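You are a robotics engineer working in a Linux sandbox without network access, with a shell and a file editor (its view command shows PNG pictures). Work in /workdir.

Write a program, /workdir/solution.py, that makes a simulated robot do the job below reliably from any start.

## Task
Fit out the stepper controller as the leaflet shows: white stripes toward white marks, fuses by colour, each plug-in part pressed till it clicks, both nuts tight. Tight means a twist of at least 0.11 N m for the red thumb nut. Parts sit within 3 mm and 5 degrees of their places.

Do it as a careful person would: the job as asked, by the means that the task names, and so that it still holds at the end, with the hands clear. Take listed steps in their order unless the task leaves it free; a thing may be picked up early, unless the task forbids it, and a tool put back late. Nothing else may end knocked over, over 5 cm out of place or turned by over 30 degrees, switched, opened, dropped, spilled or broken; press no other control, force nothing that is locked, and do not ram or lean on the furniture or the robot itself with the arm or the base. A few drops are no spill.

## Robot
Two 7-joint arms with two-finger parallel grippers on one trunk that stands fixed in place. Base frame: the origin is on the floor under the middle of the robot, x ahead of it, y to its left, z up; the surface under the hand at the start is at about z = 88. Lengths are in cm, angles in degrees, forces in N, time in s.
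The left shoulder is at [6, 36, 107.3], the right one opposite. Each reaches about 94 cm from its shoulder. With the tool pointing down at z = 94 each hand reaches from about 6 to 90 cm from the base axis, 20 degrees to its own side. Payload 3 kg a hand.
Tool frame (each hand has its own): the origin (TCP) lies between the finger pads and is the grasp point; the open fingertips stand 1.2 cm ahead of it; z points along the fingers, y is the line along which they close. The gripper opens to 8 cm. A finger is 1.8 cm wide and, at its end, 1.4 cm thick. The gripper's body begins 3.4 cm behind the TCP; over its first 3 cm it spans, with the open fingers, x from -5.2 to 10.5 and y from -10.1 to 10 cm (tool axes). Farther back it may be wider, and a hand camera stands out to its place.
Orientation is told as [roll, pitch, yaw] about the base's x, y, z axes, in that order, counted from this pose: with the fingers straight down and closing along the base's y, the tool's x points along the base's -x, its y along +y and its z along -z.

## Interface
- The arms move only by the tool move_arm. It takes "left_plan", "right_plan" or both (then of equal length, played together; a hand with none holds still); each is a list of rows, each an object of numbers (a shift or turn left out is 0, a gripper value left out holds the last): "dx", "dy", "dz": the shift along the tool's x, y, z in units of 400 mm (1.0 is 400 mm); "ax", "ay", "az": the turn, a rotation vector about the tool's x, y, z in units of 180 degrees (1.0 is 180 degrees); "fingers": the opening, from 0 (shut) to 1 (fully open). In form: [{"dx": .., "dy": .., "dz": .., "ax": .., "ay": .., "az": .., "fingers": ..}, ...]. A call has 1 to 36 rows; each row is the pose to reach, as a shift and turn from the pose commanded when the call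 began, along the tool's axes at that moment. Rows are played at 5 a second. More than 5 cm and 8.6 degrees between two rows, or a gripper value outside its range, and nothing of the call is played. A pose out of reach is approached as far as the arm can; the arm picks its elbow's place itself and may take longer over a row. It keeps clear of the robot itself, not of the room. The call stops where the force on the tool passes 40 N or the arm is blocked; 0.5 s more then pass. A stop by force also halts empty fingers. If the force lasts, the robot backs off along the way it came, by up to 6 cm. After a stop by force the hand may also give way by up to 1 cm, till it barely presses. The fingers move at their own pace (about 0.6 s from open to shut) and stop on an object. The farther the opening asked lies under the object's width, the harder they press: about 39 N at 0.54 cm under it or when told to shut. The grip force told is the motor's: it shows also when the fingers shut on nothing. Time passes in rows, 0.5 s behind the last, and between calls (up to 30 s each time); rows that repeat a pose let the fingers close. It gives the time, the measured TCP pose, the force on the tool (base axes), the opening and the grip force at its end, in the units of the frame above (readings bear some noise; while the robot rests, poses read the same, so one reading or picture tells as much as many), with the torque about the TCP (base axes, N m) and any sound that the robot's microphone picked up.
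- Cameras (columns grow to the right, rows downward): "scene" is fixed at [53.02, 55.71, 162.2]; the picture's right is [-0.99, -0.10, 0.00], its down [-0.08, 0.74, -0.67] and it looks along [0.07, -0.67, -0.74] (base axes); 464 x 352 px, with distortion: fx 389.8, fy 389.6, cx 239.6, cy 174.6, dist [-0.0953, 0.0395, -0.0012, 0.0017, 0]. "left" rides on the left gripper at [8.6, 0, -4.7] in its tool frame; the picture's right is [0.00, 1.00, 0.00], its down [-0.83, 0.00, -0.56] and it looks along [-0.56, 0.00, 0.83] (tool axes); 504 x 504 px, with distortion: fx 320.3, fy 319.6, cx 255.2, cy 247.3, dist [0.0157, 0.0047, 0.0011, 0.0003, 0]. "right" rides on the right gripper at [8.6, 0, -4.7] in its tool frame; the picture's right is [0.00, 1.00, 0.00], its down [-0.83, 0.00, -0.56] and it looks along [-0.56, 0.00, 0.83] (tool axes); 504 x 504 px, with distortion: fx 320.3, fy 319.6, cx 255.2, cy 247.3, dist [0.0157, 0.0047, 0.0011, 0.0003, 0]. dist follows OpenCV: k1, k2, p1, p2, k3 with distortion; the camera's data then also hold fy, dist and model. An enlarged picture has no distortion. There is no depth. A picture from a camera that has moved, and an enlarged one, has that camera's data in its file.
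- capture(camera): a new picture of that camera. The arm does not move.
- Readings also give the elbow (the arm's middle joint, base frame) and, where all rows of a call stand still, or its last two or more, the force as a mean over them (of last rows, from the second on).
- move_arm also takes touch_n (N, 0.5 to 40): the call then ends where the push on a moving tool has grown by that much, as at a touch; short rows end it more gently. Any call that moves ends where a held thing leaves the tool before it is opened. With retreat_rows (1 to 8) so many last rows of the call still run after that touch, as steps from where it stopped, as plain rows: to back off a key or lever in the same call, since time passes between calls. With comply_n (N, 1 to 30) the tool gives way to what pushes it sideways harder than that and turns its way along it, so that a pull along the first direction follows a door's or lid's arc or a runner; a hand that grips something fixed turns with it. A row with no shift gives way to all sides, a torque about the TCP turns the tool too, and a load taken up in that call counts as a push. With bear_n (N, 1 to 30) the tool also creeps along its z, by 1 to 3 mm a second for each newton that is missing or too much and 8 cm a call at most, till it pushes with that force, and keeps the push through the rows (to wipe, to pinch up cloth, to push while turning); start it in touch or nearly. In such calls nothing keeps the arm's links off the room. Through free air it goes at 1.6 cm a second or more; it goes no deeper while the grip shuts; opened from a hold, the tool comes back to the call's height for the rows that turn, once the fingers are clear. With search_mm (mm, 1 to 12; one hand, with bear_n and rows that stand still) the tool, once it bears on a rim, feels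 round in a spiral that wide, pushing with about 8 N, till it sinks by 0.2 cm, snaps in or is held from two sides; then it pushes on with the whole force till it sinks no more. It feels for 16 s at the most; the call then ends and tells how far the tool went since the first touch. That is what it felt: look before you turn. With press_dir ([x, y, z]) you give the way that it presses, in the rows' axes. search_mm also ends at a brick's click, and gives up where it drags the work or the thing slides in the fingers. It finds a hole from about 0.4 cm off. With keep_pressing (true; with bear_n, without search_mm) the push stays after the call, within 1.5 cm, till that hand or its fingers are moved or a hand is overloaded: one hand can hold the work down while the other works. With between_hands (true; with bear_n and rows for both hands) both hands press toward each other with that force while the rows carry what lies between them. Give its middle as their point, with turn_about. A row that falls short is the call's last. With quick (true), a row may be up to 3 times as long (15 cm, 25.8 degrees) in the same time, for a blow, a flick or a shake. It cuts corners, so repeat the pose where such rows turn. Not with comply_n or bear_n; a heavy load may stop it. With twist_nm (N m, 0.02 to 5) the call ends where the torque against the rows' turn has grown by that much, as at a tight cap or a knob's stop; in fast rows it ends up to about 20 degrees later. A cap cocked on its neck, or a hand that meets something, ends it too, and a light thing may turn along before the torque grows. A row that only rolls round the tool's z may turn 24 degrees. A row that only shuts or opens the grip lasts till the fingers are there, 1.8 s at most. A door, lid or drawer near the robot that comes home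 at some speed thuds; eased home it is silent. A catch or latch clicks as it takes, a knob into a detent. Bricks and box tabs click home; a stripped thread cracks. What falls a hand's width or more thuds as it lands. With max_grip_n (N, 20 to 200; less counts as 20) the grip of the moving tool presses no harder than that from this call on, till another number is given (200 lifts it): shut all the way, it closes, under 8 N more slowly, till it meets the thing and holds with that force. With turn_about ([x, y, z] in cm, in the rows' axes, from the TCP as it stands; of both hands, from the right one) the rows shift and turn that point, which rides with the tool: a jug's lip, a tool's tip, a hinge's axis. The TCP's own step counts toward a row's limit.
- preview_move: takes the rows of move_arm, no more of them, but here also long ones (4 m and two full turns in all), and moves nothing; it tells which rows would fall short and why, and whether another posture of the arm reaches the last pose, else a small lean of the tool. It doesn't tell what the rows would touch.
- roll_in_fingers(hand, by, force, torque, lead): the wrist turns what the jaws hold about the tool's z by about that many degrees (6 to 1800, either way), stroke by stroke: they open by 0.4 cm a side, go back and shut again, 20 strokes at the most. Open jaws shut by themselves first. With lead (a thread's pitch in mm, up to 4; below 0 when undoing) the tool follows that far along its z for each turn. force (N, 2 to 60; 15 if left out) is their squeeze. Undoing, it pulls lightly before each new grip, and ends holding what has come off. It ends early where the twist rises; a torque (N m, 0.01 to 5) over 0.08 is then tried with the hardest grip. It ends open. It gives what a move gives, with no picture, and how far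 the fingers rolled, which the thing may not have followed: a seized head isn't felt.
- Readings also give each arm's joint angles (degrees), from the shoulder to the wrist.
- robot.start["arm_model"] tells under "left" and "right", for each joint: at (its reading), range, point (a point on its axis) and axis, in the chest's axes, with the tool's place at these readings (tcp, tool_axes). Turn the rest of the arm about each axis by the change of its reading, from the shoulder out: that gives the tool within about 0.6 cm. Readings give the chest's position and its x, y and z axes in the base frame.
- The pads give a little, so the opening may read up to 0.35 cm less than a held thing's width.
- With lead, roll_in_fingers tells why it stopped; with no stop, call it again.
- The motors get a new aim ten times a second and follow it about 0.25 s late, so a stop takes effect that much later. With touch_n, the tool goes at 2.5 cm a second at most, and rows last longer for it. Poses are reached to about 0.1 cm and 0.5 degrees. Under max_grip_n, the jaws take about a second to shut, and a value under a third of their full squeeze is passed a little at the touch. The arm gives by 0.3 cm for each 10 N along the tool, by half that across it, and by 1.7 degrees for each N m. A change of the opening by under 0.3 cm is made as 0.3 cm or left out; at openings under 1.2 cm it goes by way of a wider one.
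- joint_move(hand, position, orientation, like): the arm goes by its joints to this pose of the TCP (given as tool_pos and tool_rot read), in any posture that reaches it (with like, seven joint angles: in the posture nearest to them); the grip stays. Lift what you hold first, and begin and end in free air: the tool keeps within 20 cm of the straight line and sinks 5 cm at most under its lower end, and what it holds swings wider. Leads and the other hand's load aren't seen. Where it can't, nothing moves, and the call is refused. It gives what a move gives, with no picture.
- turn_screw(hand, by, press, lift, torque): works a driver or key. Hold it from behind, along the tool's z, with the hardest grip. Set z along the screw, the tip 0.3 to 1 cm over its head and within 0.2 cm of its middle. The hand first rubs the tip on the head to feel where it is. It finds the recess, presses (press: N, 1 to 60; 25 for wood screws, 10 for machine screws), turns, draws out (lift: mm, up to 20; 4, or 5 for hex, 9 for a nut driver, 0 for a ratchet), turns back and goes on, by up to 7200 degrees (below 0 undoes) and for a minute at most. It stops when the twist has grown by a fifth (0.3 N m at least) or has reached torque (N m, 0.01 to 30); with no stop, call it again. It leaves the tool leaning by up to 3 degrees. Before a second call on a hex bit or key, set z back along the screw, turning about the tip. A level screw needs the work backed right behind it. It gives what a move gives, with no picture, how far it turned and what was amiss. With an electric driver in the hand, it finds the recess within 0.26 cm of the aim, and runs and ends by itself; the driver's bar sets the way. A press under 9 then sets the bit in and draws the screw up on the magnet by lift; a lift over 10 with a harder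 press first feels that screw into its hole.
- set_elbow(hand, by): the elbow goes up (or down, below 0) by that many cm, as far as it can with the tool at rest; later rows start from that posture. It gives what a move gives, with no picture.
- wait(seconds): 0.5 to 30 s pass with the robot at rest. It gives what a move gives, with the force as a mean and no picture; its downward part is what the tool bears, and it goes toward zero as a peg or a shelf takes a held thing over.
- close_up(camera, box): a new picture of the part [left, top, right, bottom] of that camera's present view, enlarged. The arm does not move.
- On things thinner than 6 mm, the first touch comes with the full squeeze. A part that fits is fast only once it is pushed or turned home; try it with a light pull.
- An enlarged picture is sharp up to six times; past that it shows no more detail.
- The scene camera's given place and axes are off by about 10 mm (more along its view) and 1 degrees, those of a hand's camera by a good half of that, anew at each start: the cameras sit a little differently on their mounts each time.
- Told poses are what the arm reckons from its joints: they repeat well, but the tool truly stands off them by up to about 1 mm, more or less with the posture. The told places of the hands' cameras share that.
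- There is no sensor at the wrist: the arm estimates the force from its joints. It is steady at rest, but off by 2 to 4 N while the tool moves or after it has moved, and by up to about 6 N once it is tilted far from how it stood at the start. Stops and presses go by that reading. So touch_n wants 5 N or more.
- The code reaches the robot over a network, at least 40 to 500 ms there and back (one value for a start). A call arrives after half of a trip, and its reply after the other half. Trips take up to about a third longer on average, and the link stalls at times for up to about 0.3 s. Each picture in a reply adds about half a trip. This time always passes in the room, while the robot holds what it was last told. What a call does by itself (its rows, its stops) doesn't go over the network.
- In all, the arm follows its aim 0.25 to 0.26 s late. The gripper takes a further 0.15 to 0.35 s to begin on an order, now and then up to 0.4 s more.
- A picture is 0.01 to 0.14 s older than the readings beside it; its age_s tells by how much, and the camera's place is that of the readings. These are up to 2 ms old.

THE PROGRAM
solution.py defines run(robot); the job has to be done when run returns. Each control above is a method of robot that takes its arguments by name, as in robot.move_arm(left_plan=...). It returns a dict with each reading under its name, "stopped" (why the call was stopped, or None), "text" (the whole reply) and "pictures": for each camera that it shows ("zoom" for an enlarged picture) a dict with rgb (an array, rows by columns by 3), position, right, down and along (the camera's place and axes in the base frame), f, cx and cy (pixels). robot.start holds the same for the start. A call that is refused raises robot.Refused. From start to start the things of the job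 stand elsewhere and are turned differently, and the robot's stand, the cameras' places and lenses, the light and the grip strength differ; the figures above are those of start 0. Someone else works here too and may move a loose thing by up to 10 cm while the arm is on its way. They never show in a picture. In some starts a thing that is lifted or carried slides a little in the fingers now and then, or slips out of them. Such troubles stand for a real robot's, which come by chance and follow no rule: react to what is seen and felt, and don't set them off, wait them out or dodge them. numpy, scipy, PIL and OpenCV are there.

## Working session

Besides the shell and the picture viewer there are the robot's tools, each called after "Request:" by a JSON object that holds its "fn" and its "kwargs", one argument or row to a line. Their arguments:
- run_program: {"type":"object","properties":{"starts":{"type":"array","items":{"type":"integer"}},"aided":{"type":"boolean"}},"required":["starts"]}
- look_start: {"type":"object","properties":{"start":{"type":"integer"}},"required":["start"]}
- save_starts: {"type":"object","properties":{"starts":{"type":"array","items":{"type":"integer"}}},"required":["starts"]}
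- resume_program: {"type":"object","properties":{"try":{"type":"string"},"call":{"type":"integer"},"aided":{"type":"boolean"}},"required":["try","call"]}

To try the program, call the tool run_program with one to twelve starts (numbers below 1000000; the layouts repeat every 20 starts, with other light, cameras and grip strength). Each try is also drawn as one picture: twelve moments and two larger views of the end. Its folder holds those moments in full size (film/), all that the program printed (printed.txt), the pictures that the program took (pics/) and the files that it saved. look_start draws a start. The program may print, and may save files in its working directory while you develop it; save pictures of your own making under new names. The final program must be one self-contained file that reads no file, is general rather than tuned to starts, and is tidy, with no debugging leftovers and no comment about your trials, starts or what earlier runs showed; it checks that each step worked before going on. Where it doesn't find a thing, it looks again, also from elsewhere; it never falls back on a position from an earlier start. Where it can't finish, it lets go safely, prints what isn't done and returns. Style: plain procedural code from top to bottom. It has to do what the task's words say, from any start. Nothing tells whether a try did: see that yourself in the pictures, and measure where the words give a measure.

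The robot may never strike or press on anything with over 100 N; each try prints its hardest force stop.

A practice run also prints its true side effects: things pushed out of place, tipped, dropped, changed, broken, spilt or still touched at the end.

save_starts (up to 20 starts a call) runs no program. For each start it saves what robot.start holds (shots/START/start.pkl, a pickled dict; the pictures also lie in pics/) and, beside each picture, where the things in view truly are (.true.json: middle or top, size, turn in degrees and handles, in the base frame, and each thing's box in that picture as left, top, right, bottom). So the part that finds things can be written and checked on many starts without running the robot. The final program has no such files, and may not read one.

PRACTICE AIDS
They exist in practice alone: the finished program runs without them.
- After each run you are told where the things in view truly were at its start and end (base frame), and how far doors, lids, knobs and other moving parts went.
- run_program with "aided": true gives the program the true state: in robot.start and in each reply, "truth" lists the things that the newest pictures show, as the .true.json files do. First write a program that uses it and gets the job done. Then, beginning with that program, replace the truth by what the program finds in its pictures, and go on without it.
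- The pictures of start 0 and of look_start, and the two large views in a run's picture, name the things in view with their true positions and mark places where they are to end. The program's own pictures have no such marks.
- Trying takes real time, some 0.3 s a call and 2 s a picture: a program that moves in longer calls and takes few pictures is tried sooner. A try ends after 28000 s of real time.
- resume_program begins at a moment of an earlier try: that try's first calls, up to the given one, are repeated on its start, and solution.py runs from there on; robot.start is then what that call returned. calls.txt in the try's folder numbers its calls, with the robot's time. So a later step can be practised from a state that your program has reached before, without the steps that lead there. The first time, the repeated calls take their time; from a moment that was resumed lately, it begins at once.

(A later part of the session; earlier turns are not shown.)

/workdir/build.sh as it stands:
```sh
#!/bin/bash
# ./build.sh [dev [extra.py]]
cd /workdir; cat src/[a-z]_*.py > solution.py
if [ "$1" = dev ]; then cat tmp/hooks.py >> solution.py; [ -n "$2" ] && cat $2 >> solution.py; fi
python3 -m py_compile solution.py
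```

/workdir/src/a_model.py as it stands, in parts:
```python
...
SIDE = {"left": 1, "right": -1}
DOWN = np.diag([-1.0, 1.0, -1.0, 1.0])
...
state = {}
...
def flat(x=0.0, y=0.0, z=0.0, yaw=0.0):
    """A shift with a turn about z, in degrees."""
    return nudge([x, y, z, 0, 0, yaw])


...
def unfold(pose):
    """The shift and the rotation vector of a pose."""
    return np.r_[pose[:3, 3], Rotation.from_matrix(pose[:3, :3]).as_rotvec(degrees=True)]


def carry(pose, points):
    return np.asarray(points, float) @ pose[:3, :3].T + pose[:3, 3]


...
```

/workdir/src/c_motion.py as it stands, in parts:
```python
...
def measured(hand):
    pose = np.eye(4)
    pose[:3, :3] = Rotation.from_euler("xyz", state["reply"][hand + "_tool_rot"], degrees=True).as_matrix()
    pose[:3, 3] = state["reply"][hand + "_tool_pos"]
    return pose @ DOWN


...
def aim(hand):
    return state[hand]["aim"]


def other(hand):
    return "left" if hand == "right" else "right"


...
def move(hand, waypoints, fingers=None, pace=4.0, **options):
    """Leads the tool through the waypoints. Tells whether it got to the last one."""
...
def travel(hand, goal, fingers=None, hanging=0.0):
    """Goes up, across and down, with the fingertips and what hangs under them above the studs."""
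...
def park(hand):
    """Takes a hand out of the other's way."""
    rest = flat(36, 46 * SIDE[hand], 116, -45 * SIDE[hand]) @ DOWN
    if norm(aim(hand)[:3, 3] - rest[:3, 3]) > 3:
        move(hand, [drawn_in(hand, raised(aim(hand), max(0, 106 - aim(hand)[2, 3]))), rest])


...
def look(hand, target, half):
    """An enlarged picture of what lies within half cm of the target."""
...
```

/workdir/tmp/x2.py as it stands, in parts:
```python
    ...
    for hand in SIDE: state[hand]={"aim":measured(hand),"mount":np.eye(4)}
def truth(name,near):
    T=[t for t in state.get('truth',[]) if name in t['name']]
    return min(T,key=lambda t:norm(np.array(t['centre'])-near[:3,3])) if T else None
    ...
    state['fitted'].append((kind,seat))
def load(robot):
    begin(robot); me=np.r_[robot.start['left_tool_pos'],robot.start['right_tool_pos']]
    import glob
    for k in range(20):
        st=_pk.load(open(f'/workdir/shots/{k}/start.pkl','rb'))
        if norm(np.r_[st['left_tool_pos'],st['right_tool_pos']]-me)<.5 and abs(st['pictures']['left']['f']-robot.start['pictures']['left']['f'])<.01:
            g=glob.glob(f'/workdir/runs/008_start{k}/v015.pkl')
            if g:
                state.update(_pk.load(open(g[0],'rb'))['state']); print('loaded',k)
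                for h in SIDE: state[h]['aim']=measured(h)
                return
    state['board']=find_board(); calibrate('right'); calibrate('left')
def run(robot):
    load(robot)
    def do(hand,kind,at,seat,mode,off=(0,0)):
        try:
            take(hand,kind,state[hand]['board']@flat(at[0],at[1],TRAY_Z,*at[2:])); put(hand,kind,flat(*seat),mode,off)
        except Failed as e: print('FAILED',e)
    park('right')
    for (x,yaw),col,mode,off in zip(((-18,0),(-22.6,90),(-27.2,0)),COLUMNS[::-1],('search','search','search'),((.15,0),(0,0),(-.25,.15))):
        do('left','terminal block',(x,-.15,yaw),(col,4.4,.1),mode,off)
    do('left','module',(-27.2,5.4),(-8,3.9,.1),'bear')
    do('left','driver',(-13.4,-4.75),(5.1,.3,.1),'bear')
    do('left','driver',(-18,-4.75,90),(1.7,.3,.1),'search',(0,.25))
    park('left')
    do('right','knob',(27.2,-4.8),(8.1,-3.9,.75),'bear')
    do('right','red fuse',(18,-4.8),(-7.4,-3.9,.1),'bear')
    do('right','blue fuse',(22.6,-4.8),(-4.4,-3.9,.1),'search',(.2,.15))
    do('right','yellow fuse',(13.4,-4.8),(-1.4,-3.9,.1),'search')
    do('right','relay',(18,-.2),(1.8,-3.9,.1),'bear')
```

Request:
{"fn": "run_program", "kwargs": {
  "starts": [0,11]
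}}

```text
start 0: the program crashed; ended at 165 s after 81 calls; force stops 0; side effects: none; picture: runs/011_start0/film.png
truly, at the start (base frame, cm): controller base middle [62.9, -2.1, 94.6], turned -92.0 degrees; white pillar middle [68.5, 20.3, 91.9], turned -92.0 degrees; white pillar middle [67.0, -24.9, 91.9], turned -92.0 degrees; fan bridge middle [73.9, -2.5, 91.9], turned -92.0 degrees; purple motor driver middle [58.6, 11.4, 91.4], turned -92.0 degrees; green terminal block middle [63.2, 11.3, 91.4], turned -92.0 degrees; purple motor driver middle [58.7, 16.0, 91.4], turned -2.0 degrees; green terminal block middle [63.3, 15.9, 91.4], turned -92.0 degrees; purple motor driver middle [58.9, 20.6, 91.4], turned -92.0 degrees; green terminal block middle [63.5, 20.5, 91.4], turned -2.0 degrees; purple motor driver middle [59.0, 25.2, 91.4], turned 178.0 degrees; green terminal block middle [63.6, 25.0, 91.4], turned -92.0 degrees; red fuse middle [57.5, -20.0, 91.4], turned -92.0 degrees; blue fuse middle [57.3, -24.6, 91.4], turned -92.0 degrees; yellow fuse middle [57.6, -15.4, 91.4], turned -92.0 degrees; orange relay middle [62.2, -15.5, 91.5], turned -92.0 degrees
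truly, at the end (base frame, cm): controller base middle [62.8, -2.2, 94.6], turned -92.0 degrees; white pillar middle [68.5, 20.3, 91.9], turned -92.0 degrees; white pillar middle [67.0, -24.9, 91.9], turned -92.0 degrees; fan bridge middle [73.9, -2.5, 91.9], turned -92.0 degrees; purple motor driver middle [62.9, -7.3, 95.5], turned -90.0 degrees; green terminal block middle [63.2, 11.3, 91.4], turned -92.0 degrees; purple motor driver middle [64.9, 16.9, 91.4], turned -2.0 degrees; green terminal block middle [67.0, -7.4, 95.4], turned -91.0 degrees; purple motor driver middle [58.9, 20.6, 91.4], turned -92.0 degrees; green terminal block middle [67.1, -4.0, 95.3], turned -91.0 degrees; purple motor driver middle [59.0, 25.2, 91.4], turned 178.0 degrees; green terminal block middle [67.2, -0.6, 95.3], turned -92.0 degrees; red fuse middle [57.5, -20.0, 91.4], turned -92.0 degrees; blue fuse middle [57.3, -24.6, 91.4], turned -92.0 degrees; yellow fuse middle [57.6, -15.4, 91.4], turned -92.0 degrees; orange relay middle [62.2, -15.5, 91.5], turned -92.0 degrees
0.5 [ 0.06 -0.07 -0.01  0.02  0.    0.29] rel [-0.1   0.06  0.14]
  opened F [-0.5, 0.0, 0.4] 2.46
[v020]   seated 0.62 [ 0.    0.01  0.11 -0.17  0.04 -0.58]
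[v021] take driver 0.51 [-13.39  -4.65  -3.76   0.    -0.     0.32]
  width 1.32 True 38.7 [0.5, -0.2, 1.2]
[v022]   sight part 0.73 [-0.02  0.01  0.    0.02 -0.02 -0.43] board 0.7 [ 0.05 -0.06  0.01 -0.03  0.05  0.32] rel [-0.12  0.07  1.47]
[v023]   sight part 0.61 [ 0.12  0.02 -0.   -0.01  0.04  0.18] board 0.68 [ 0.06 -0.06 -0.   -0.01  0.03  0.33] rel [-0.08  0.01  0.78]
  goal bear (0, 0) [63.11 -7.24 96.55]
    move_arm left {'bear_n': 8} pos [63.01, -7.36, 97.36] [0.0, -0.1, -91.6] F [-1.1, 3.4, 9.0] T [-0.17, 0.33, 0.0] w 1.32 38.9 | None []
    move_arm left {'bear_n': 12} pos [63.02, -7.36, 97.36] [0.1, -0.2, -91.6] F [-3.3, 5.2, 13.3] T [-0.14, 0.25, 0.03] w 1.32 38.9 | None []
    move_arm left {'bear_n': 16} pos [63.03, -7.35, 97.35] [0.2, -0.2, -91.6] F [-3.9, 5.6, 16.1] T [-0.13, 0.23, 0.03] w 1.32 38.8 | None []
    move_arm left {'bear_n': 20} pos [63.05, -7.35, 97.34] [0.3, -0.2, -91.6] F [-5.4, 7.1, 21.6] T [-0.16, 0.36, -0.01] w 1.32 39.0 | None []
    move_arm left {'bear_n': 25} pos [63.06, -7.35, 97.33] [0.4, -0.3, -91.6] F [-6.4, 8.0, 26.1] T [-0.14, 0.37, -0.01] w 1.32 39.4 | None []
    move_arm left {'bear_n': 30} pos [63.07, -7.34, 97.31] [0.5, -0.4, -91.7] F [-7.8, 9.3, 30.9] T [-0.16, 0.31, 0.01] w 1.32 39.0 | None []
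[v024]   sight part 0.67 [ 0.11  0.01 -0.   -0.01  0.04  0.2 ] board 0.68 [ 0.08 -0.02 -0.02 -0.01  0.05  0.4 ] rel [-0.12  0.06  0.68]
  opened F [0.2, 0.6, -0.8] 1.9
[v025]   seated 0.6 [-0.   -0.    0.13 -0.07 -0.06  1.73]
[v026] Traceback (most recent call last):
  File "<frozen runpy>", line 203, in _run_module_as_main
  File "<frozen runpy>", line 88, in _run_code
  File "solution.py", line 731, in run
    do('left','driver',(-18,-4.75,90),(1.7,.3,.1),'search',(0,.25))
    ~~^^^^^^^^^^^^^^^^^^^^^^^^^^^^^^^^^^^^^^^^^^^^^^^^^^^^^^^^^^^^^
  File "solution.py", line 724, in do
    take(hand,kind,state[hand]['board']@flat(at[0],at[1],TRAY_Z,*at[2:])); put(hand,kind,flat(*seat),mode,off)
    ~~~~^^^^^^^^^^^^^^^^^^^^^^^^^^^^^^^^^^^^^^^^^^^^^^^^^^^^^^^^^^^^^^^^^
  File "solution.py", line 669, in take
    m,p=spot(view,kind,board,[fingers_of(hand)],pose)[0]
        ~~~~~~~~~~~~~~~~~~~~~~~~~~~~~~~~~~~~~~~~~~~~~^^^
IndexError: list index out of range

start 11: the program ran to its end; ended at 282 s after 174 calls; force stops 1, the hardest at 40 N; side effects: none; picture: runs/011_start11/film.png
truly, at the start (base frame, cm): controller base middle [57.0, 3.8, 94.6], turned -92.0 degrees; white pillar middle [62.6, 26.2, 91.9], turned -92.0 degrees; white pillar middle [61.0, -19.0, 91.9], turned -92.0 degrees; fan bridge middle [68.0, 3.4, 91.9], turned -92.0 degrees; purple motor driver middle [52.6, 17.3, 91.4], turned -92.0 degrees; green terminal block middle [57.2, 17.2, 91.4], turned -92.0 degrees; purple motor driver middle [52.8, 21.9, 91.4], turned -2.0 degrees; green terminal block middle [57.4, 21.8, 91.4], turned -92.0 degrees; purple motor driver middle [53.0, 26.5, 91.4], turned -92.0 degrees; green terminal block middle [57.6, 26.4, 91.4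], turned -2.0 degrees; purple motor driver middle [53.1, 31.1, 91.4], turned 178.0 degrees; green terminal block middle [57.7, 31.0, 91.4], turned -92.0 degrees; red fuse middle [51.5, -14.0, 91.4], turned -92.0 degrees; blue fuse middle [51.4, -18.6, 91.4], turned -92.0 degrees; yellow fuse middle [51.7, -9.4, 91.4], turned -92.0 degrees; orange relay middle [56.3, -9.6, 91.5], turned -92.0 degrees
truly, at the end (base frame, cm): controller base middle [56.8, 3.7, 94.6], turned -92.0 degrees; white pillar middle [62.6, 26.2, 91.9], turned -92.0 degrees; fan bridge middle [68.0, 3.4, 91.9], turned -92.0 degrees; purple motor driver middle [56.8, -1.4, 95.5], turned -91.0 degrees; green terminal block middle [57.2, 17.2, 91.4], turned -92.0 degrees; purple motor driver middle [57.0, 2.0, 95.3], turned -92.0 degrees; green terminal block middle [60.9, -1.5, 95.3], turned -92.0 degrees; purple motor driver middle [53.0, 26.5, 91.4], turned -92.0 degrees; green terminal block middle [61.1, 1.9, 95.3], turned -92.0 degrees; purple motor driver middle [53.1, 31.1, 91.4], turned 178.0 degrees; green terminal block middle [61.2, 5.2, 95.3], turned -92.0 degrees; red fuse middle [53.1, 11.3, 95.3], turned -92.0 degrees; blue fuse middle [53.0, 8.3, 95.3], turned -92.0 degrees; yellow fuse middle [52.9, 5.3, 95.3], turned -92.0 degrees; orange relay middle [52.8, 2.1, 95.4], turned -92.0 degrees; processor module middle [61.0, 11.6, 95.1], turned -91.0 degrees
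 40 N']
    move_arm right {'touch_n': 8} pos [56.29, -14.24, 92.8] [0.4, 0.1, 88.5] F [-0.4, -0.1, 2.7] T [-0.06, -0.06, 0.07] w 3.51 0.1 | None ['stops so far: 1, the hardest at 40 N']
    move_arm right {} pos [56.28, -14.24, 92.8] [0.4, 0.1, 88.5] F [-0.4, -0.1, 2.7] T [-0.06, -0.05, 0.08] w 1.86 40.3 | None ['stops so far: 1, the hardest at 40 N']
  width 1.86 True 40.3 [-0.4, -0.1, 2.7]
    move_arm right {} pos [52.9, 2.04, 98.07] [0.0, 0.0, 88.0] F [-0.6, 0.7, 0.4] T [-0.08, -0.14, 0.15] w 1.84 39.7 | None ['stops so far: 1, the hardest at 40 N']
[v052]   sight part 0.53 [-0.14 -0.04  0.    0.   -0.    0.05] board 0.72 [ 0.   -0.13 -0.01  0.08 -0.09 -0.23] rel [-0.09  0.18  1.42]
    move_arm right {} pos [52.75, 1.96, 97.45] [0.0, 0.0, 88.0] F [-0.2, 1.0, 1.8] T [0.0, -0.11, 0.11] w 1.84 40.2 | None ['stops so far: 1, the hardest at 40 N']
[v053]   sight part 0.61 [ 0.02  0.01  0.    0.01 -0.02 -0.19] board 0.68 [ 0.03 -0.11  0.01  0.04 -0.05 -0.24] rel [0.03 0.02 0.78]
  goal bear (0, 0) [52.79  1.95 96.68]
    move_arm right {'bear_n': 8} pos [52.73, 2.02, 97.21] [0.0, 0.0, 88.0] F [-2.0, 0.3, 7.5] T [-0.13, -0.08, 0.08] w 1.84 39.9 | None ['stops so far: 1, the hardest at 40 N']
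    move_arm right {'bear_n': 12} pos [52.75, 2.0, 97.14] [0.0, -0.1, 88.1] F [-4.3, 0.5, 11.8] T [-0.12, -0.04, 0.09] w 1.84 39.8 | None ['stops so far: 1, the hardest at 40 N']
    move_arm right {'bear_n': 16} pos [52.72, 2.04, 97.04] [0.2, 0.2, 88.0] F [-4.2, -1.6, 16.3] T [-0.15, 0.0, 0.02] w 1.84 39.7 | None ['stops so far: 1, the hardest at 40 N']
    move_arm right {'bear_n': 20} pos [52.75, 2.05, 96.98] [0.2, 0.1, 88.0] F [-5.5, -2.7, 19.5] T [-0.11, 0.01, 0.06] w 1.84 40.1 | None ['stops so far: 1, the hardest at 40 N']
    move_arm right {'bear_n': 25} pos [52.76, 2.01, 96.68] [0.2, 0.0, 88.0] F [-7.2, -4.2, 23.8] T [-0.07, -0.02, 0.05] w 1.84 39.8 | None ['heard: snap', 'stops so far: 1, the hardest at 40 N']
[v054]   sight part 0.34 [ 0.09  0.01 -0.    0.   -0.04 -0.06] board 0.67 [ 0.01 -0.12 -0.02  0.1   0.09 -0.21] rel [ 0.04 -0.   -0.  ]
    move_arm right {} pos [52.76, 2.01, 96.68] [0.2, -0.1, 88.0] F [-1.2, 1.2, 1.9] T [-0.08, -0.17, 0.04] w 2.45 0.0 | None ['stops so far: 1, the hardest at 40 N']
  opened F [-1.2, 1.2, 1.9] 2.45
    move_arm right {} pos [52.74, 2.01, 99.0] [0.2, -0.1, 88.0] F [-2.6, 0.1, 1.6] T [0.03, -0.27, -0.04] w 2.45 0.0 | None ['stops so far: 1, the hardest at 40 N']
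[v055]   seated 0.72 [-0.    0.   -0.03 -0.1   0.05  0.04]
```

```bash
cd /workdir && cat > tmp/p.sh <<'E'
#!/bin/bash
sed -e 's/move_arm \(left\|right\)//' -e 's/| None \[\]//' -e "s/'stops so far[^']*'//" -e 's/ T \[[^]]*\]//' -e 's/  */ /g' "$1" | grep -v '^ {} .*None \[\]$' | cut -c1-${2:-330}
E
chmod +x tmp/p.sh; tmp/p.sh runs/011_start0/printed.txt | head -42; echo ======; tmp/p.sh runs/011_start11/printed.txt | grep -v "^ {'touch_n.*None \[\]" | head -100 | grep -v 'opened F\|take ' | sed -e 's/part.*board/b/' | cut -c1-300
```

```text
loaded 0
[v001] take terminal block 0.82 [-18.02 -0.04 -3.76 0. 0. 0.13]
 width 1.11 True 39.3 [0.1, 1.0, 1.0]
[v002] sight part 0.5 [ 0.08 0.03 0. 0.01 0. -0.26] board 0.78 [ 0. -0.02 0.01 0.11 0.03 0.09] rel [-0.12 0.07 1.64]
[v003] sight part 0.5 [-0. -0. 0. 0.02 0.01 -0.14] board 0.74 [ 0.03 -0.02 0.01 0.11 0.03 0.06] rel [ 0.11 -0.01 0.73]
 goal search (0.15, 0) [67.06 -7.57 96.45]
 {'bear_n': 25, 'search_mm': 3} pos [67.11, -7.49, 96.72] [-0.1, 0.2, -91.3] F [-0.9, 1.2, 5.3] w 1.11 39.4 | stopped in row 3 (left hand): it sank and bears again, or is held from two sides; the commanded pose is now the measured one ['the left tool went since the first touch: [0.13, 0.23, -0.48]', 'stopped in row 3 (left hand)
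[v004] sight part 0.45 [-0. -0. 0. -0.01 0.02 0.03] board 0.75 [ 0.02 0.07 -0. -0.03 0.07 0.38] rel [-0.06 0.05 0.2 ]
 opened F [-0.4, 1.1, 0.4] 1.61
[v005] seated 0.25 [ 0. 0. 0.12 -0.19 0.05 -4.25]
[v006] take terminal block 0.8 [-22.6 -0.05 -3.74 0. 0. 89.86]
 width 1.11 True 39.2 [0.5, 0.0, 0.4]
[v007] sight part 0.49 [-0.06 0.01 -0. 0.01 -0.02 -0.37] board 0.76 [-0. 0.07 0.04 0.06 0.19 0.45] rel [-0.02 0.02 1.46]
[v008] sight part 0.49 [-0. 0. -0. -0.01 -0.01 -0.07] board 0.74 [0.02 0.07 0.01 0.02 0.08 0.4 ] rel [-0.02 -0. 0.73]
 goal search (0, 0) [67.29 -3.89 96.49]
 {'bear_n': 25, 'search_mm': 3} pos [67.04, -4.03, 96.52] [0.7, 0.1, -91.3] F [2.5, -0.3, 0.9] w 1.11 39.3 | stopped in row 3 (left hand): it sank and bears again, or is held from two sides; the commanded pose is now the measured one ['the left tool went since the first touch: [-0.15, 0.0, -0.11]', 'heard: snap', 'stopped in row
[v009] sight part 0.43 [-0.01 0. 0. 0.01 -0.01 -0.07] board 0.71 [ 0.04 -0.06 -0.01 -0.07 0.03 0.32] rel [0.03 0.01 0.01]
 opened F [1.3, 0.5, 0.0] 1.61
[v010] seated 0.14 [ 0. -0. -0.05 0.03 0. 5.85]
[v011] take terminal block 0.82 [-27.23 -0.02 -3.74 -0. 0. 0.17]
 width 1.11 True 39.1 [1.1, 1.8, 2.0]
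[v012] sight part 0.47 [ 0.08 0.03 0. 0.01 0.01 -0.12] board 0.71 [ 0.04 -0.04 0.01 0.07 0.06 0.41] rel [-0.02 0.07 1.5 ]
[v013] sight part 0.49 [-0. 0. 0. 0.01 0.01 -0.17] board 0.67 [-0. -0.04 0.03 -0.03 0.06 0.37] rel [-0.23 0.15 0.78]
 goal search (-0.25, 0.15) [67.42 -0.41 96.46]
 {'bear_n': 25, 'search_mm': 3} pos [67.15, -0.61, 96.63] [0.4, 0.0, -91.6] F [1.0, 0.0, 2.9] w 1.11 39.1 | stopped in row 3 (left hand): it sank and bears again, or is held from two sides; the commanded pose is now the measured one ['the left tool went since the first touch: [-0.13, -0.1, -0.52]', 'heard: snap', 'stopped in row
[v014] sight part 0.45 [ 0.01 -0. 0. -0.01 0.04 -0.04] board 0.69 [ 0.02 -0.07 0.01 -0.03 0.03 0.38] rel [-0.12 0.03 0.11]
 opened F [1.0, -0.1, 1.0] 1.61
[v015] seated 0.74 [-0. -0. 0.01 0.4 -0.09 0.98]
[v016] take module 0.77 [-27.18 5.49 -3.74 0. -0. -0.07]
 width 1.88 True 39.6 [0.2, -0.2, 1.0]
[v017] sight part 0.48 [ 0.12 0.03 0. 0.01 0.02 -0.13] board 0.5 [ 0.02 -0.09 -0.03 -0.01 -0.05 0.39] rel [-0.1 0.14 1.44]
[v018] sight part 0.52 [ 0.01 0. 0. -0. 0. 0.01] board 0.49 [ 0.08 -0.08 0.01 0.03 -0.03 0.31] rel [-0.1 0.04 0.8 ]
 goal bear (0, 0) [67.16 5.64 96.42]
 {'bear_n': 8} pos [67.05, 5.59, 97.11] [0.1, 0.1, -91.7] F [0.9, 3.2, 7.8] w 1.88 38.8 
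 {'bear_n': 12} pos [67.08, 5.6, 97.02] [0.1, 0.1, -91.8] F [-0.9, 4.3, 12.0] w 1.88 38.9 
 {'bear_n': 16} pos [67.08, 5.6, 97.01] [0.1, 0.1, -91.8] F [-1.9, 5.0, 15.5] w 1.88 39.0 
 {'bear_n': 20} pos [67.14, 5.57, 96.65] [0.3, 0.1, -91.7] F [-2.3, 4.0, 19.2] w 1.88 39.2 | None ['heard: snap']
[v019] sight part 0.51 [ 0.01 0. 0. 0. 0.02 -0.08] board 0.5 [ 0.06 -0.07 -0.01 0.02 0. 0.29] rel [-0.1 0.06 0.14]
 opened F [-0.5, 0.0, 0.4] 2.46
[v020] seated 0.62 [ 0. 0.01 0.11 -0.17 0.04 -0.58]
[v021] take driver 0.51 [-13.39 -4.65 -3.76 0. -0. 0.32]
 width 1.32 True 38.7 [0.5, -0.2, 1.2]
======
loaded 11
 width 1.1 True 40.1 [-1.5, 0.2, 1.4]
[v002] sight b 0.79 [ 0.03 -0.1 -0. 0.04 0.03 0.04] rel [0.08 0.13 1.37]
[v003] sight b 0.77 [ 0.04 -0.09 -0. 0.06 0. 0. ] rel [ 0.14 -0.04 0.77]
 goal search (0.15, 0) [61.23 -1.38 96.42]
 {'bear_n': 25, 'search_mm': 3} pos [61.11, -1.45, 96.39] [0.1, 0.5, -91.6] F [-2.5, 1.7, 2.4] w 1.1 39.8 | stopped in row 3 (left hand): it sank and bears again, or is held from two sides; the commanded pose is now the measured one ['the left tool went since the first touch: [0.05, 0.04, -0.46]', '
[v004] sight b 0.78 [ 0.03 -0.07 -0. 0.07 0.01 0.02] rel [ 0.16 0.01 -0.09]
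[v005] seated 0.61 [ 0. 0.01 0.02 -0.54 0.03 -0.11]
 width 1.1 True 40.3 [-1.3, 1.8, -0.2]
[v007] sight b 0.72 [ 0.01 -0.04 0.01 0.04 0.05 0.04] rel [0.08 0.04 1.41]
[v008] sight b 0.74 [ 0.03 -0.04 -0.01 0.07 0.02 -0.01] rel [-0.02 0.01 0.71]
 goal search (0, 0) [61.38 2.14 96.43]
 {'bear_n': 25, 'search_mm': 3} pos [61.03, 1.89, 96.41] [0.6, 0.5, -92.3] F [-2.2, -0.6, 1.2] w 1.1 40.0 | stopped in row 3 (left hand): it sank and bears again, or is held from two sides; the commanded pose is now the measured one ['the left tool went since the first touch: [-0.23, -0.11, -0.11]',
[v009] sight b 0.69 [ 0.12 -0.24 0.01 0.04 0.02 -0.37] rel [ 0.11 0.02 -0.05]
[v010] seated 0.15 [ 0. -0. 0.08 0.11 0.03 8.31]
 width 1.1 True 39.9 [-1.8, 0.5, 1.2]
[v012] sight b 0.67 [ 0.1 -0.18 0.01 0.08 0.02 -0.31] rel [-0.05 0.19 1.51]
[v013] sight b 0.65 [ 0.1 -0.2 -0.02 -0.01 0.09 -0.33] rel [-0.29 0.19 0.83]
 goal search (-0.25, 0.15) [61.48 5.55 96.43]
 {'bear_n': 25, 'search_mm': 3} pos [61.17, 5.32, 96.54] [0.0, -0.3, -92.5] F [-1.3, -0.8, 0.5] w 1.1 40.3 | stopped in row 3 (left hand): it sank and bears again, or is held from two sides; the commanded pose is now the measured one ['the left tool went since the first touch: [-0.2, -0.2, -0.6]', '
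[v014] sight b 0.57 [ 0.12 -0.19 -0.01 0.01 0.05 -0.35] rel [-0.06 0. 0.08]
[v015] seated 0.73 [-0. -0. 0.06 0.26 -0.07 -0.07]
 {} pos [63.5, 30.83, 92.72] [-0.2, 0.0, -91.2] F [-0.6, -0.1, 0.6] w 1.88 40.5 | stopped in row 1 (left hand): the force on the tool passed its limit at 40 N (the readings are from after the stop); the commanded pose is now the measured one [, 'stopped in row 1 (left hand): the force on the tool pa
 width 1.88 True 40.5 [-0.6, -0.1, 0.6]
[v017] sight b 0.49 [ 0.12 -0.12 -0.03 0.04 -0.11 -0.34] rel [-0.2 0.31 1.5 ]
[v018] sight b 0.47 [ 0.08 -0.1 -0. -0.01 -0.01 -0.27] rel [-0.12 -0.02 0.74]
 goal bear (0, 0) [61.31 11.5 96.39]
 {'bear_n': 8} pos [61.17, 11.58, 97.1] [0.0, 0.3, -91.5] F [-2.6, 4.0, 9.2] w 1.88 40.3 | None []
 {'bear_n': 12} pos [61.17, 11.58, 97.01] [0.0, 0.3, -91.5] F [-3.6, 4.3, 11.3] w 1.88 40.2 | None []
 {'bear_n': 16} pos [61.17, 11.55, 96.9] [0.1, 0.3, -91.5] F [-5.5, 5.2, 16.9] w 1.88 40.0 | None []
 {'bear_n': 20} pos [61.21, 11.54, 96.6] [0.0, 0.2, -91.5] F [-6.1, 5.7, 20.4] w 1.86 39.9 | None ['heard: snap', ]
[v019] sight b 0.51 [ 0.1 -0.09 -0.01 -0.03 -0.1 -0.3 ] rel [-0.09 0.01 0.12]
[v020] seated 0.57 [-0. -0. 0.04 -0.05 -0.08 0.23]
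 width 1.31 True 39.6 [-2.5, 1.8, 0.5]
[v022] sight b 0.63 [ 0.06 -0.28 -0.01 0.08 0.06 -0.2 ] rel [-0.18 0.36 1.56]
[v023] sight b 0.66 [ 0.04 -0.25 -0.01 0.11 0.03 -0.22] rel [-0.03 0.04 0.74]
 goal bear (0, 0) [57.08 -1.44 96.51]
 {'bear_n': 8} pos [57.01, -1.46, 97.29] [0.0, 0.1, -91.4] F [-4.0, 3.3, 7.8] w 1.31 40.1 | None []
 {'bear_n': 12} pos [57.01, -1.42, 97.25] [0.1, 0.1, -91.4] F [-4.0, 5.5, 13.2] w 1.31 40.0 | None []
 {'bear_n': 16} pos [57.01, -1.42, 97.24] [0.2, 0.0, -91.4] F [-5.2, 6.4, 16.8] w 1.31 40.5 | None []
 {'bear_n': 20} pos [57.02, -1.41, 97.23] [0.3, 0.0, -91.4] F [-6.4, 7.3, 20.6] w 1.31 40.1 | None []
 {'bear_n': 25} pos [57.03, -1.41, 97.22] [0.4, -0.1, -91.4] F [-8.3, 8.8, 25.9] w 1.31 40.0 | None []
 {'bear_n': 30} pos [57.03, -1.4, 97.21] [0.5, -0.1, -91.4] F [-9.4, 9.6, 29.6] w 1.31 40.2 | None []
[v024] sight b 0.65 [ 0.07 -0.28 -0. 0.08 0.04 -0.18] rel [-0.05 0.07 0.63]
[v025] seated 0.6 [ 0. 0. 0.16 -0.02 -0.04 0.77]
 width 1.29 True 39.8 [-1.8, 1.4, 0.5]
[v027] sight b 0.67 [ 0.08 -0.23 0.02 0.11 0.02 -0.16] rel [-0.12 0.23 1.53]
[v028] sight b 0.65 [ 0.05 -0.23 -0. 0.09 0.02 -0.15] rel [0.03 0.22 0.81]
 goal search (0, 0.25) [57.49 1.95 96.54]
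 {'bear_n': 25, 'search_mm': 3} pos [57.09, 2.0, 96.63] [0.0, 0.1, -92.1] F [-2.0, 2.1, 0.4] w 1.29 39.8 | stopped in row 3 (left hand): it sank and bears again, or is held from two sides; the commanded pose is now the measured one ['the left tool went since the first touch: [-0.24, 0.1, -0.59]', 'h
[v029] sight b 0.62 [ 0.08 -0.23 0.01 0.12 0.04 -0.21] rel [-0.06 -0.01 0.05]
[v030] seated 0.59 [-0. -0. -0.02 0.11 -0.08 0.24]
 width 1.71 True 39.9 [-1.2, 0.6, 1.6]
[v032] sight b 0.63 [ 0.04 -0.18 0.01 0.1 0.09 -0.21] rel [-0.05 0.11 1.55]
[v033] sight b 0.19 [ 0.03 -0.2 -0. 0.1 0.03 -0.23] rel [0.02 0.02 1.29]
 goal bear (0, 0) [52.54 -4.22 96.84]
 {'bear_n': 8} pos [52.47, -4.17, 96.93] [0.2, 0.0, 88.2] F [-0.9, 1.4, 2.1] w 1.71 40.2 | None []
 {'bear_n': 12} pos [52.48, -4.14, 96.91] [0.1, -0.1, 88.2] F [-4.2, -0.9, 11.7] w 1.71 39.6 | None []
 {'bear_n': 16} pos [52.49, -4.14, 96.91] [0.1, -0.2, 88.2] F [-5.4, -1.9, 15.7] w 1.71 39.6 | None []
 {'bear_n': 20} pos [52.49, -4.14, 96.9] [0.0, -0.2, 88.2] F [-6.7, -2.7, 19.6] w 1.71 40.3 | None []
 {'bear_n': 25} pos [52.49, -4.14, 96.79] [0.0, -0.2, 88.2] F [-7.8, -4.4, 25.1] w 1.71 39.9 | None ['heard: snap', ]
[v034] sight b 0.38 [ 0.04 -0.16 0. 0.06 -0.06 -0.25] rel [-0.02 0.01 -0.05]
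[v035] seated 0.64 [-0. 0.01 0. -0.41 -0.01 0.06]
 width 0.44 True 40.2 [-1.1, 0.9, 2.2]
[v037] sight b 0.87 [ 0.03 -0.1 0.01 -0.07 0.01 -0.2 ] rel [-0.12 0.04 1.53]
[v038] sight b 0.83 [ 0.01 -0.09 0. 0.04 0.04 -0.27] rel [ 0.1 -0.02 0.77]
 goal bear (0, 0) [53.15 11.25 96.49]
 {'bear_n': 8} pos [53.08, 11.26, 96.98] [-0.1, -0.2, 87.8] F [-2.6, -0.2, 8.0] w 0.42 39.7 | None []
 {'bear_n': 12} pos [53.12, 11.3, 96.85] [-0.1, -0.3, 87.8] F [-4.5, -0.9, 12.3] w 0.42 40.4 | None []
 {'bear_n': 16} pos [53.1, 11.31, 96.52] [-0.3, -0.4, 87.8] F [-3.3, 0.5, 15.4] w 0.42 40.2 | None ['heard: snap', ]
[v039] sight b 0.86 [ 0. -0.08 -0.01 -0. -0.03 -0.25] rel [0.03 0.01 0.03]
[v040] seated 0.77 [ 0. -0. 0.02 0.02 0.01 -0.79]
 width 0.42 True 39.7 [-1.0, 0.0, 0.6]
[v042] sight b 0.83 [ 0.03 -0.1 -0.02 0.09 -0.11 -0.24] rel [0.02 0. 1.45]
[v043] sight b 0.82 [ 0. -0.09 -0. -0.04 -0.07 -0.27] rel [0.04 0.13 0.75]
 goal search (0.2, 0.15) [53.18 8.01 96.47]
 {'bear_n': 25, 'search_mm': 3} pos [52.95, 8.35, 96.5] [-1.2, 0.7, 88.0] F [-0.4, 1.6, 3.7] w 0.42 40.0 | stopped in row 3 (right hand): it sank and bears again, or is held from two sides; the commanded pose is now the measured one ['the right tool went since the first touch: [-0.11, 0.06, -0.51]',
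[v044] sight b 0.84 [ 0.04 -0.08 0.01 0.07 -0.05 -0.24] rel [-0.1 -0.02 0.01]
[v045] seated 0.69 [ 0. -0.01 0.2 0.23 -0. -1.29]
 width 0.42 True 39.8 [-0.2, 0.9, 1.5]
[v047] sight b 0.8 [ 0.02 -0.11 -0.02 0.09 -0.07 -0.27] rel [-0.12 0.18 1.51]
```

```bash
cd /workdir && python3 - <<'E'
s=open('/workdir/tmp/x2.py').read()
a=s.index('def load(robot)'); b=s.index('def run(robot)')
open('/workdir/tmp/load.py','w').write(s[:s.index('def truth')]+s[a:b])
open('/workdir/tmp/x3.py','w').write(s[:s.index('def truth')]+s[a:b]+'''
def run(robot):
    load(robot); rng=np.random.default_rng(0)
    for hand in SIDE:
        park(other(hand))
        B=state[hand]['board']; P=B@flat(0,0,8,0 if hand=='left' else 180)@DOWN
        travel(hand,P)
        def cam():
            keep=aim(hand); t=look(hand,carry(aim(hand),[0,0,3]),1)['tool']; state[hand]['aim']=keep; return t
        for mode in 'ABCD':
            E=[];M=[]
            for k in range(7):
                G=flat(*rng.uniform(-.2,.2,3))@P
                off=flat(-.5,.5*SIDE[hand],1)
                if mode=='A': move(hand,[G])
                if mode=='B': move(hand,[off@G,off@G,G],pace=.6)
                if mode=='C': move(hand,[G]*8)
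                if mode=='D': move(hand,[flat(*(np.array([-.5,.5*SIDE[hand],.5])*a))@G for a in (1,1,-.6,-.6,.35,.35,-.2,-.2,.1,.1,0)])
                m=measured(hand); t=cam()
                E.append(np.r_[t[:3,3]-G[:3,3],unfold(t@inv(G))[3:]]); M.append(m[:3,3]-t[:3,3])
            E=np.array(E);M=np.array(M)
            print('\\n',hand,mode,'err mean',E.mean(0),'sd',E.std(0).round(3)*10,'read-cam mean',M.mean(0),'sd',M.std(0)*10)
''')
E
./build.sh dev tmp/x3.py
```

```text
(no output)
```

Request:
{"fn": "run_program", "kwargs": {
  "starts": [11]
}}

```text
start 11: the program ran to its end; ended at 129 s after 116 calls; force stops 0; side effects: none; picture: runs/012_start11/film.png
truly, at the start (base frame, cm): controller base middle [57.0, 3.8, 94.6], turned -92.0 degrees; white pillar middle [62.6, 26.2, 91.9], turned -92.0 degrees; white pillar middle [61.0, -19.0, 91.9], turned -92.0 degrees; fan bridge middle [68.0, 3.4, 91.9], turned -92.0 degrees; purple motor driver middle [52.6, 17.3, 91.4], turned -92.0 degrees; green terminal block middle [57.2, 17.2, 91.4], turned -92.0 degrees; purple motor driver middle [52.8, 21.9, 91.4], turned -2.0 degrees; green terminal block middle [57.4, 21.8, 91.4], turned -92.0 degrees; purple motor driver middle [53.0, 26.5, 91.4], turned -92.0 degrees; green terminal block middle [57.6, 26.4, 91.4], turned -2.0 degrees; purple motor driver middle [53.1, 31.1, 91.4], turned 178.0 degrees; green terminal block middle [57.7, 31.0, 91.4], turned -92.0 degrees; red fuse middle [51.5, -14.0, 91.4], turned -92.0 degrees; blue fuse middle [51.4, -18.6, 91.4], turned -92.0 degrees; yellow fuse middle [51.7, -9.4, 91.4], turned -92.0 degrees; orange relay middle [56.3, -9.6, 91.5], turned -92.0 degrees
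truly, at the end (base frame, cm): controller base middle [57.0, 3.8, 94.6], turned -92.0 degrees; white pillar middle [62.6, 26.2, 91.9], turned -92.0 degrees; fan bridge middle [68.0, 3.4, 91.9], turned -92.0 degrees; purple motor driver middle [52.6, 17.3, 91.4], turned -92.0 degrees; green terminal block middle [57.2, 17.2, 91.4], turned -92.0 degrees; purple motor driver middle [52.8, 21.9, 91.4], turned -2.0 degrees; green terminal block middle [57.4, 21.8, 91.4], turned -92.0 degrees; purple motor driver middle [53.0, 26.5, 91.4], turned -92.0 degrees; green terminal block middle [57.6, 26.4, 91.4], turned -2.0 degrees; purple motor driver middle [53.1, 31.1, 91.4], turned 178.0 degrees; green terminal block middle [57.7, 31.0, 91.4], turned -92.0 degrees; processor module middle [63.2, 30.8, 91.2], turned -92.0 degrees; controller kit board middle [60.2, 3.7, 89.6], turned -92.0 degrees; controller leaflet middle [83.2, 3.7, 101.3], turned -87.0 degrees; reel of solder middle [86.5, 33.0, 89.5], turned -180.0 degrees
loaded 11
[v001] [v002] [v003] [v004] [v005] [v006] [v007] 
 left A err mean [ 0.16  0.07 -0.06  0.    0.08 -0.04] sd [0.13 0.31 0.2  0.15 0.13 0.09] read-cam mean [-0.16 -0.04  0.07] sd [0.15 0.25 0.15]
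[v008] [v009] [v010] [v011] [v012] [v013] [v014] 
 left B err mean [ 0.16  0.03 -0.07  0.    0.09 -0.04] sd [0.16 0.13 0.17 0.09 0.12 0.07] read-cam mean [-0.16 -0.03  0.08] sd [0.12 0.13 0.09]
[v015] [v016] [v017] [v018] [v019] [v020] [v021] 
 left C err mean [ 0.16  0.07 -0.06  0.    0.08 -0.03] sd [0.17 0.23 0.21 0.06 0.07 0.09] read-cam mean [-0.15 -0.05  0.07] sd [0.26 0.17 0.08]
[v022] [v023] [v024] [v025] [v026] [v027] [v028] 
 left D err mean [ 0.15  0.05 -0.06  0.    0.09 -0.03] sd [0.17 0.25 0.45 0.15 0.11 0.14] read-cam mean [-0.16 -0.04  0.07] sd [0.18 0.05 0.24]
[v029] [v030] [v031] [v032] [v033] [v034] [v035] 
 right A err mean [ 0.08 -0.04 -0.02 -0.07 -0.18 -0.21] sd [0.21 0.35 0.16 0.14 0.2  0.18] read-cam mean [-0.07  0.05 -0.  ] sd [0.15 0.15 0.14]
[v036] [v037] [v038] [v039] [v040] [v041] [v042] 
 right B err mean [ 0.08 -0.06 -0.01 -0.07 -0.18 -0.21] sd [0.22 0.33 0.04 0.08 0.07 0.07] read-cam mean [-0.07  0.04  0.  ] sd [0.24 0.21 0.24]
[v043] [v044] [v045] [v046] [v047] [v048] [v049] 
 right C err mean [ 0.05 -0.06  0.   -0.06 -0.19 -0.22] sd [0.37 0.19 0.24 0.08 0.07 0.08] read-cam mean [-0.05  0.05 -0.01] sd [0.08 0.13 0.15]
[v050] [v051] [v052] [v053] [v054] [v055] [v056] 
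 right D err mean [ 0.08 -0.06 -0.   -0.07 -0.18 -0.22] sd [0.32 0.34 0.41 0.1  0.12 0.07] read-cam mean [-0.07  0.03  0.01] sd [0.17 0.07 0.25]
```

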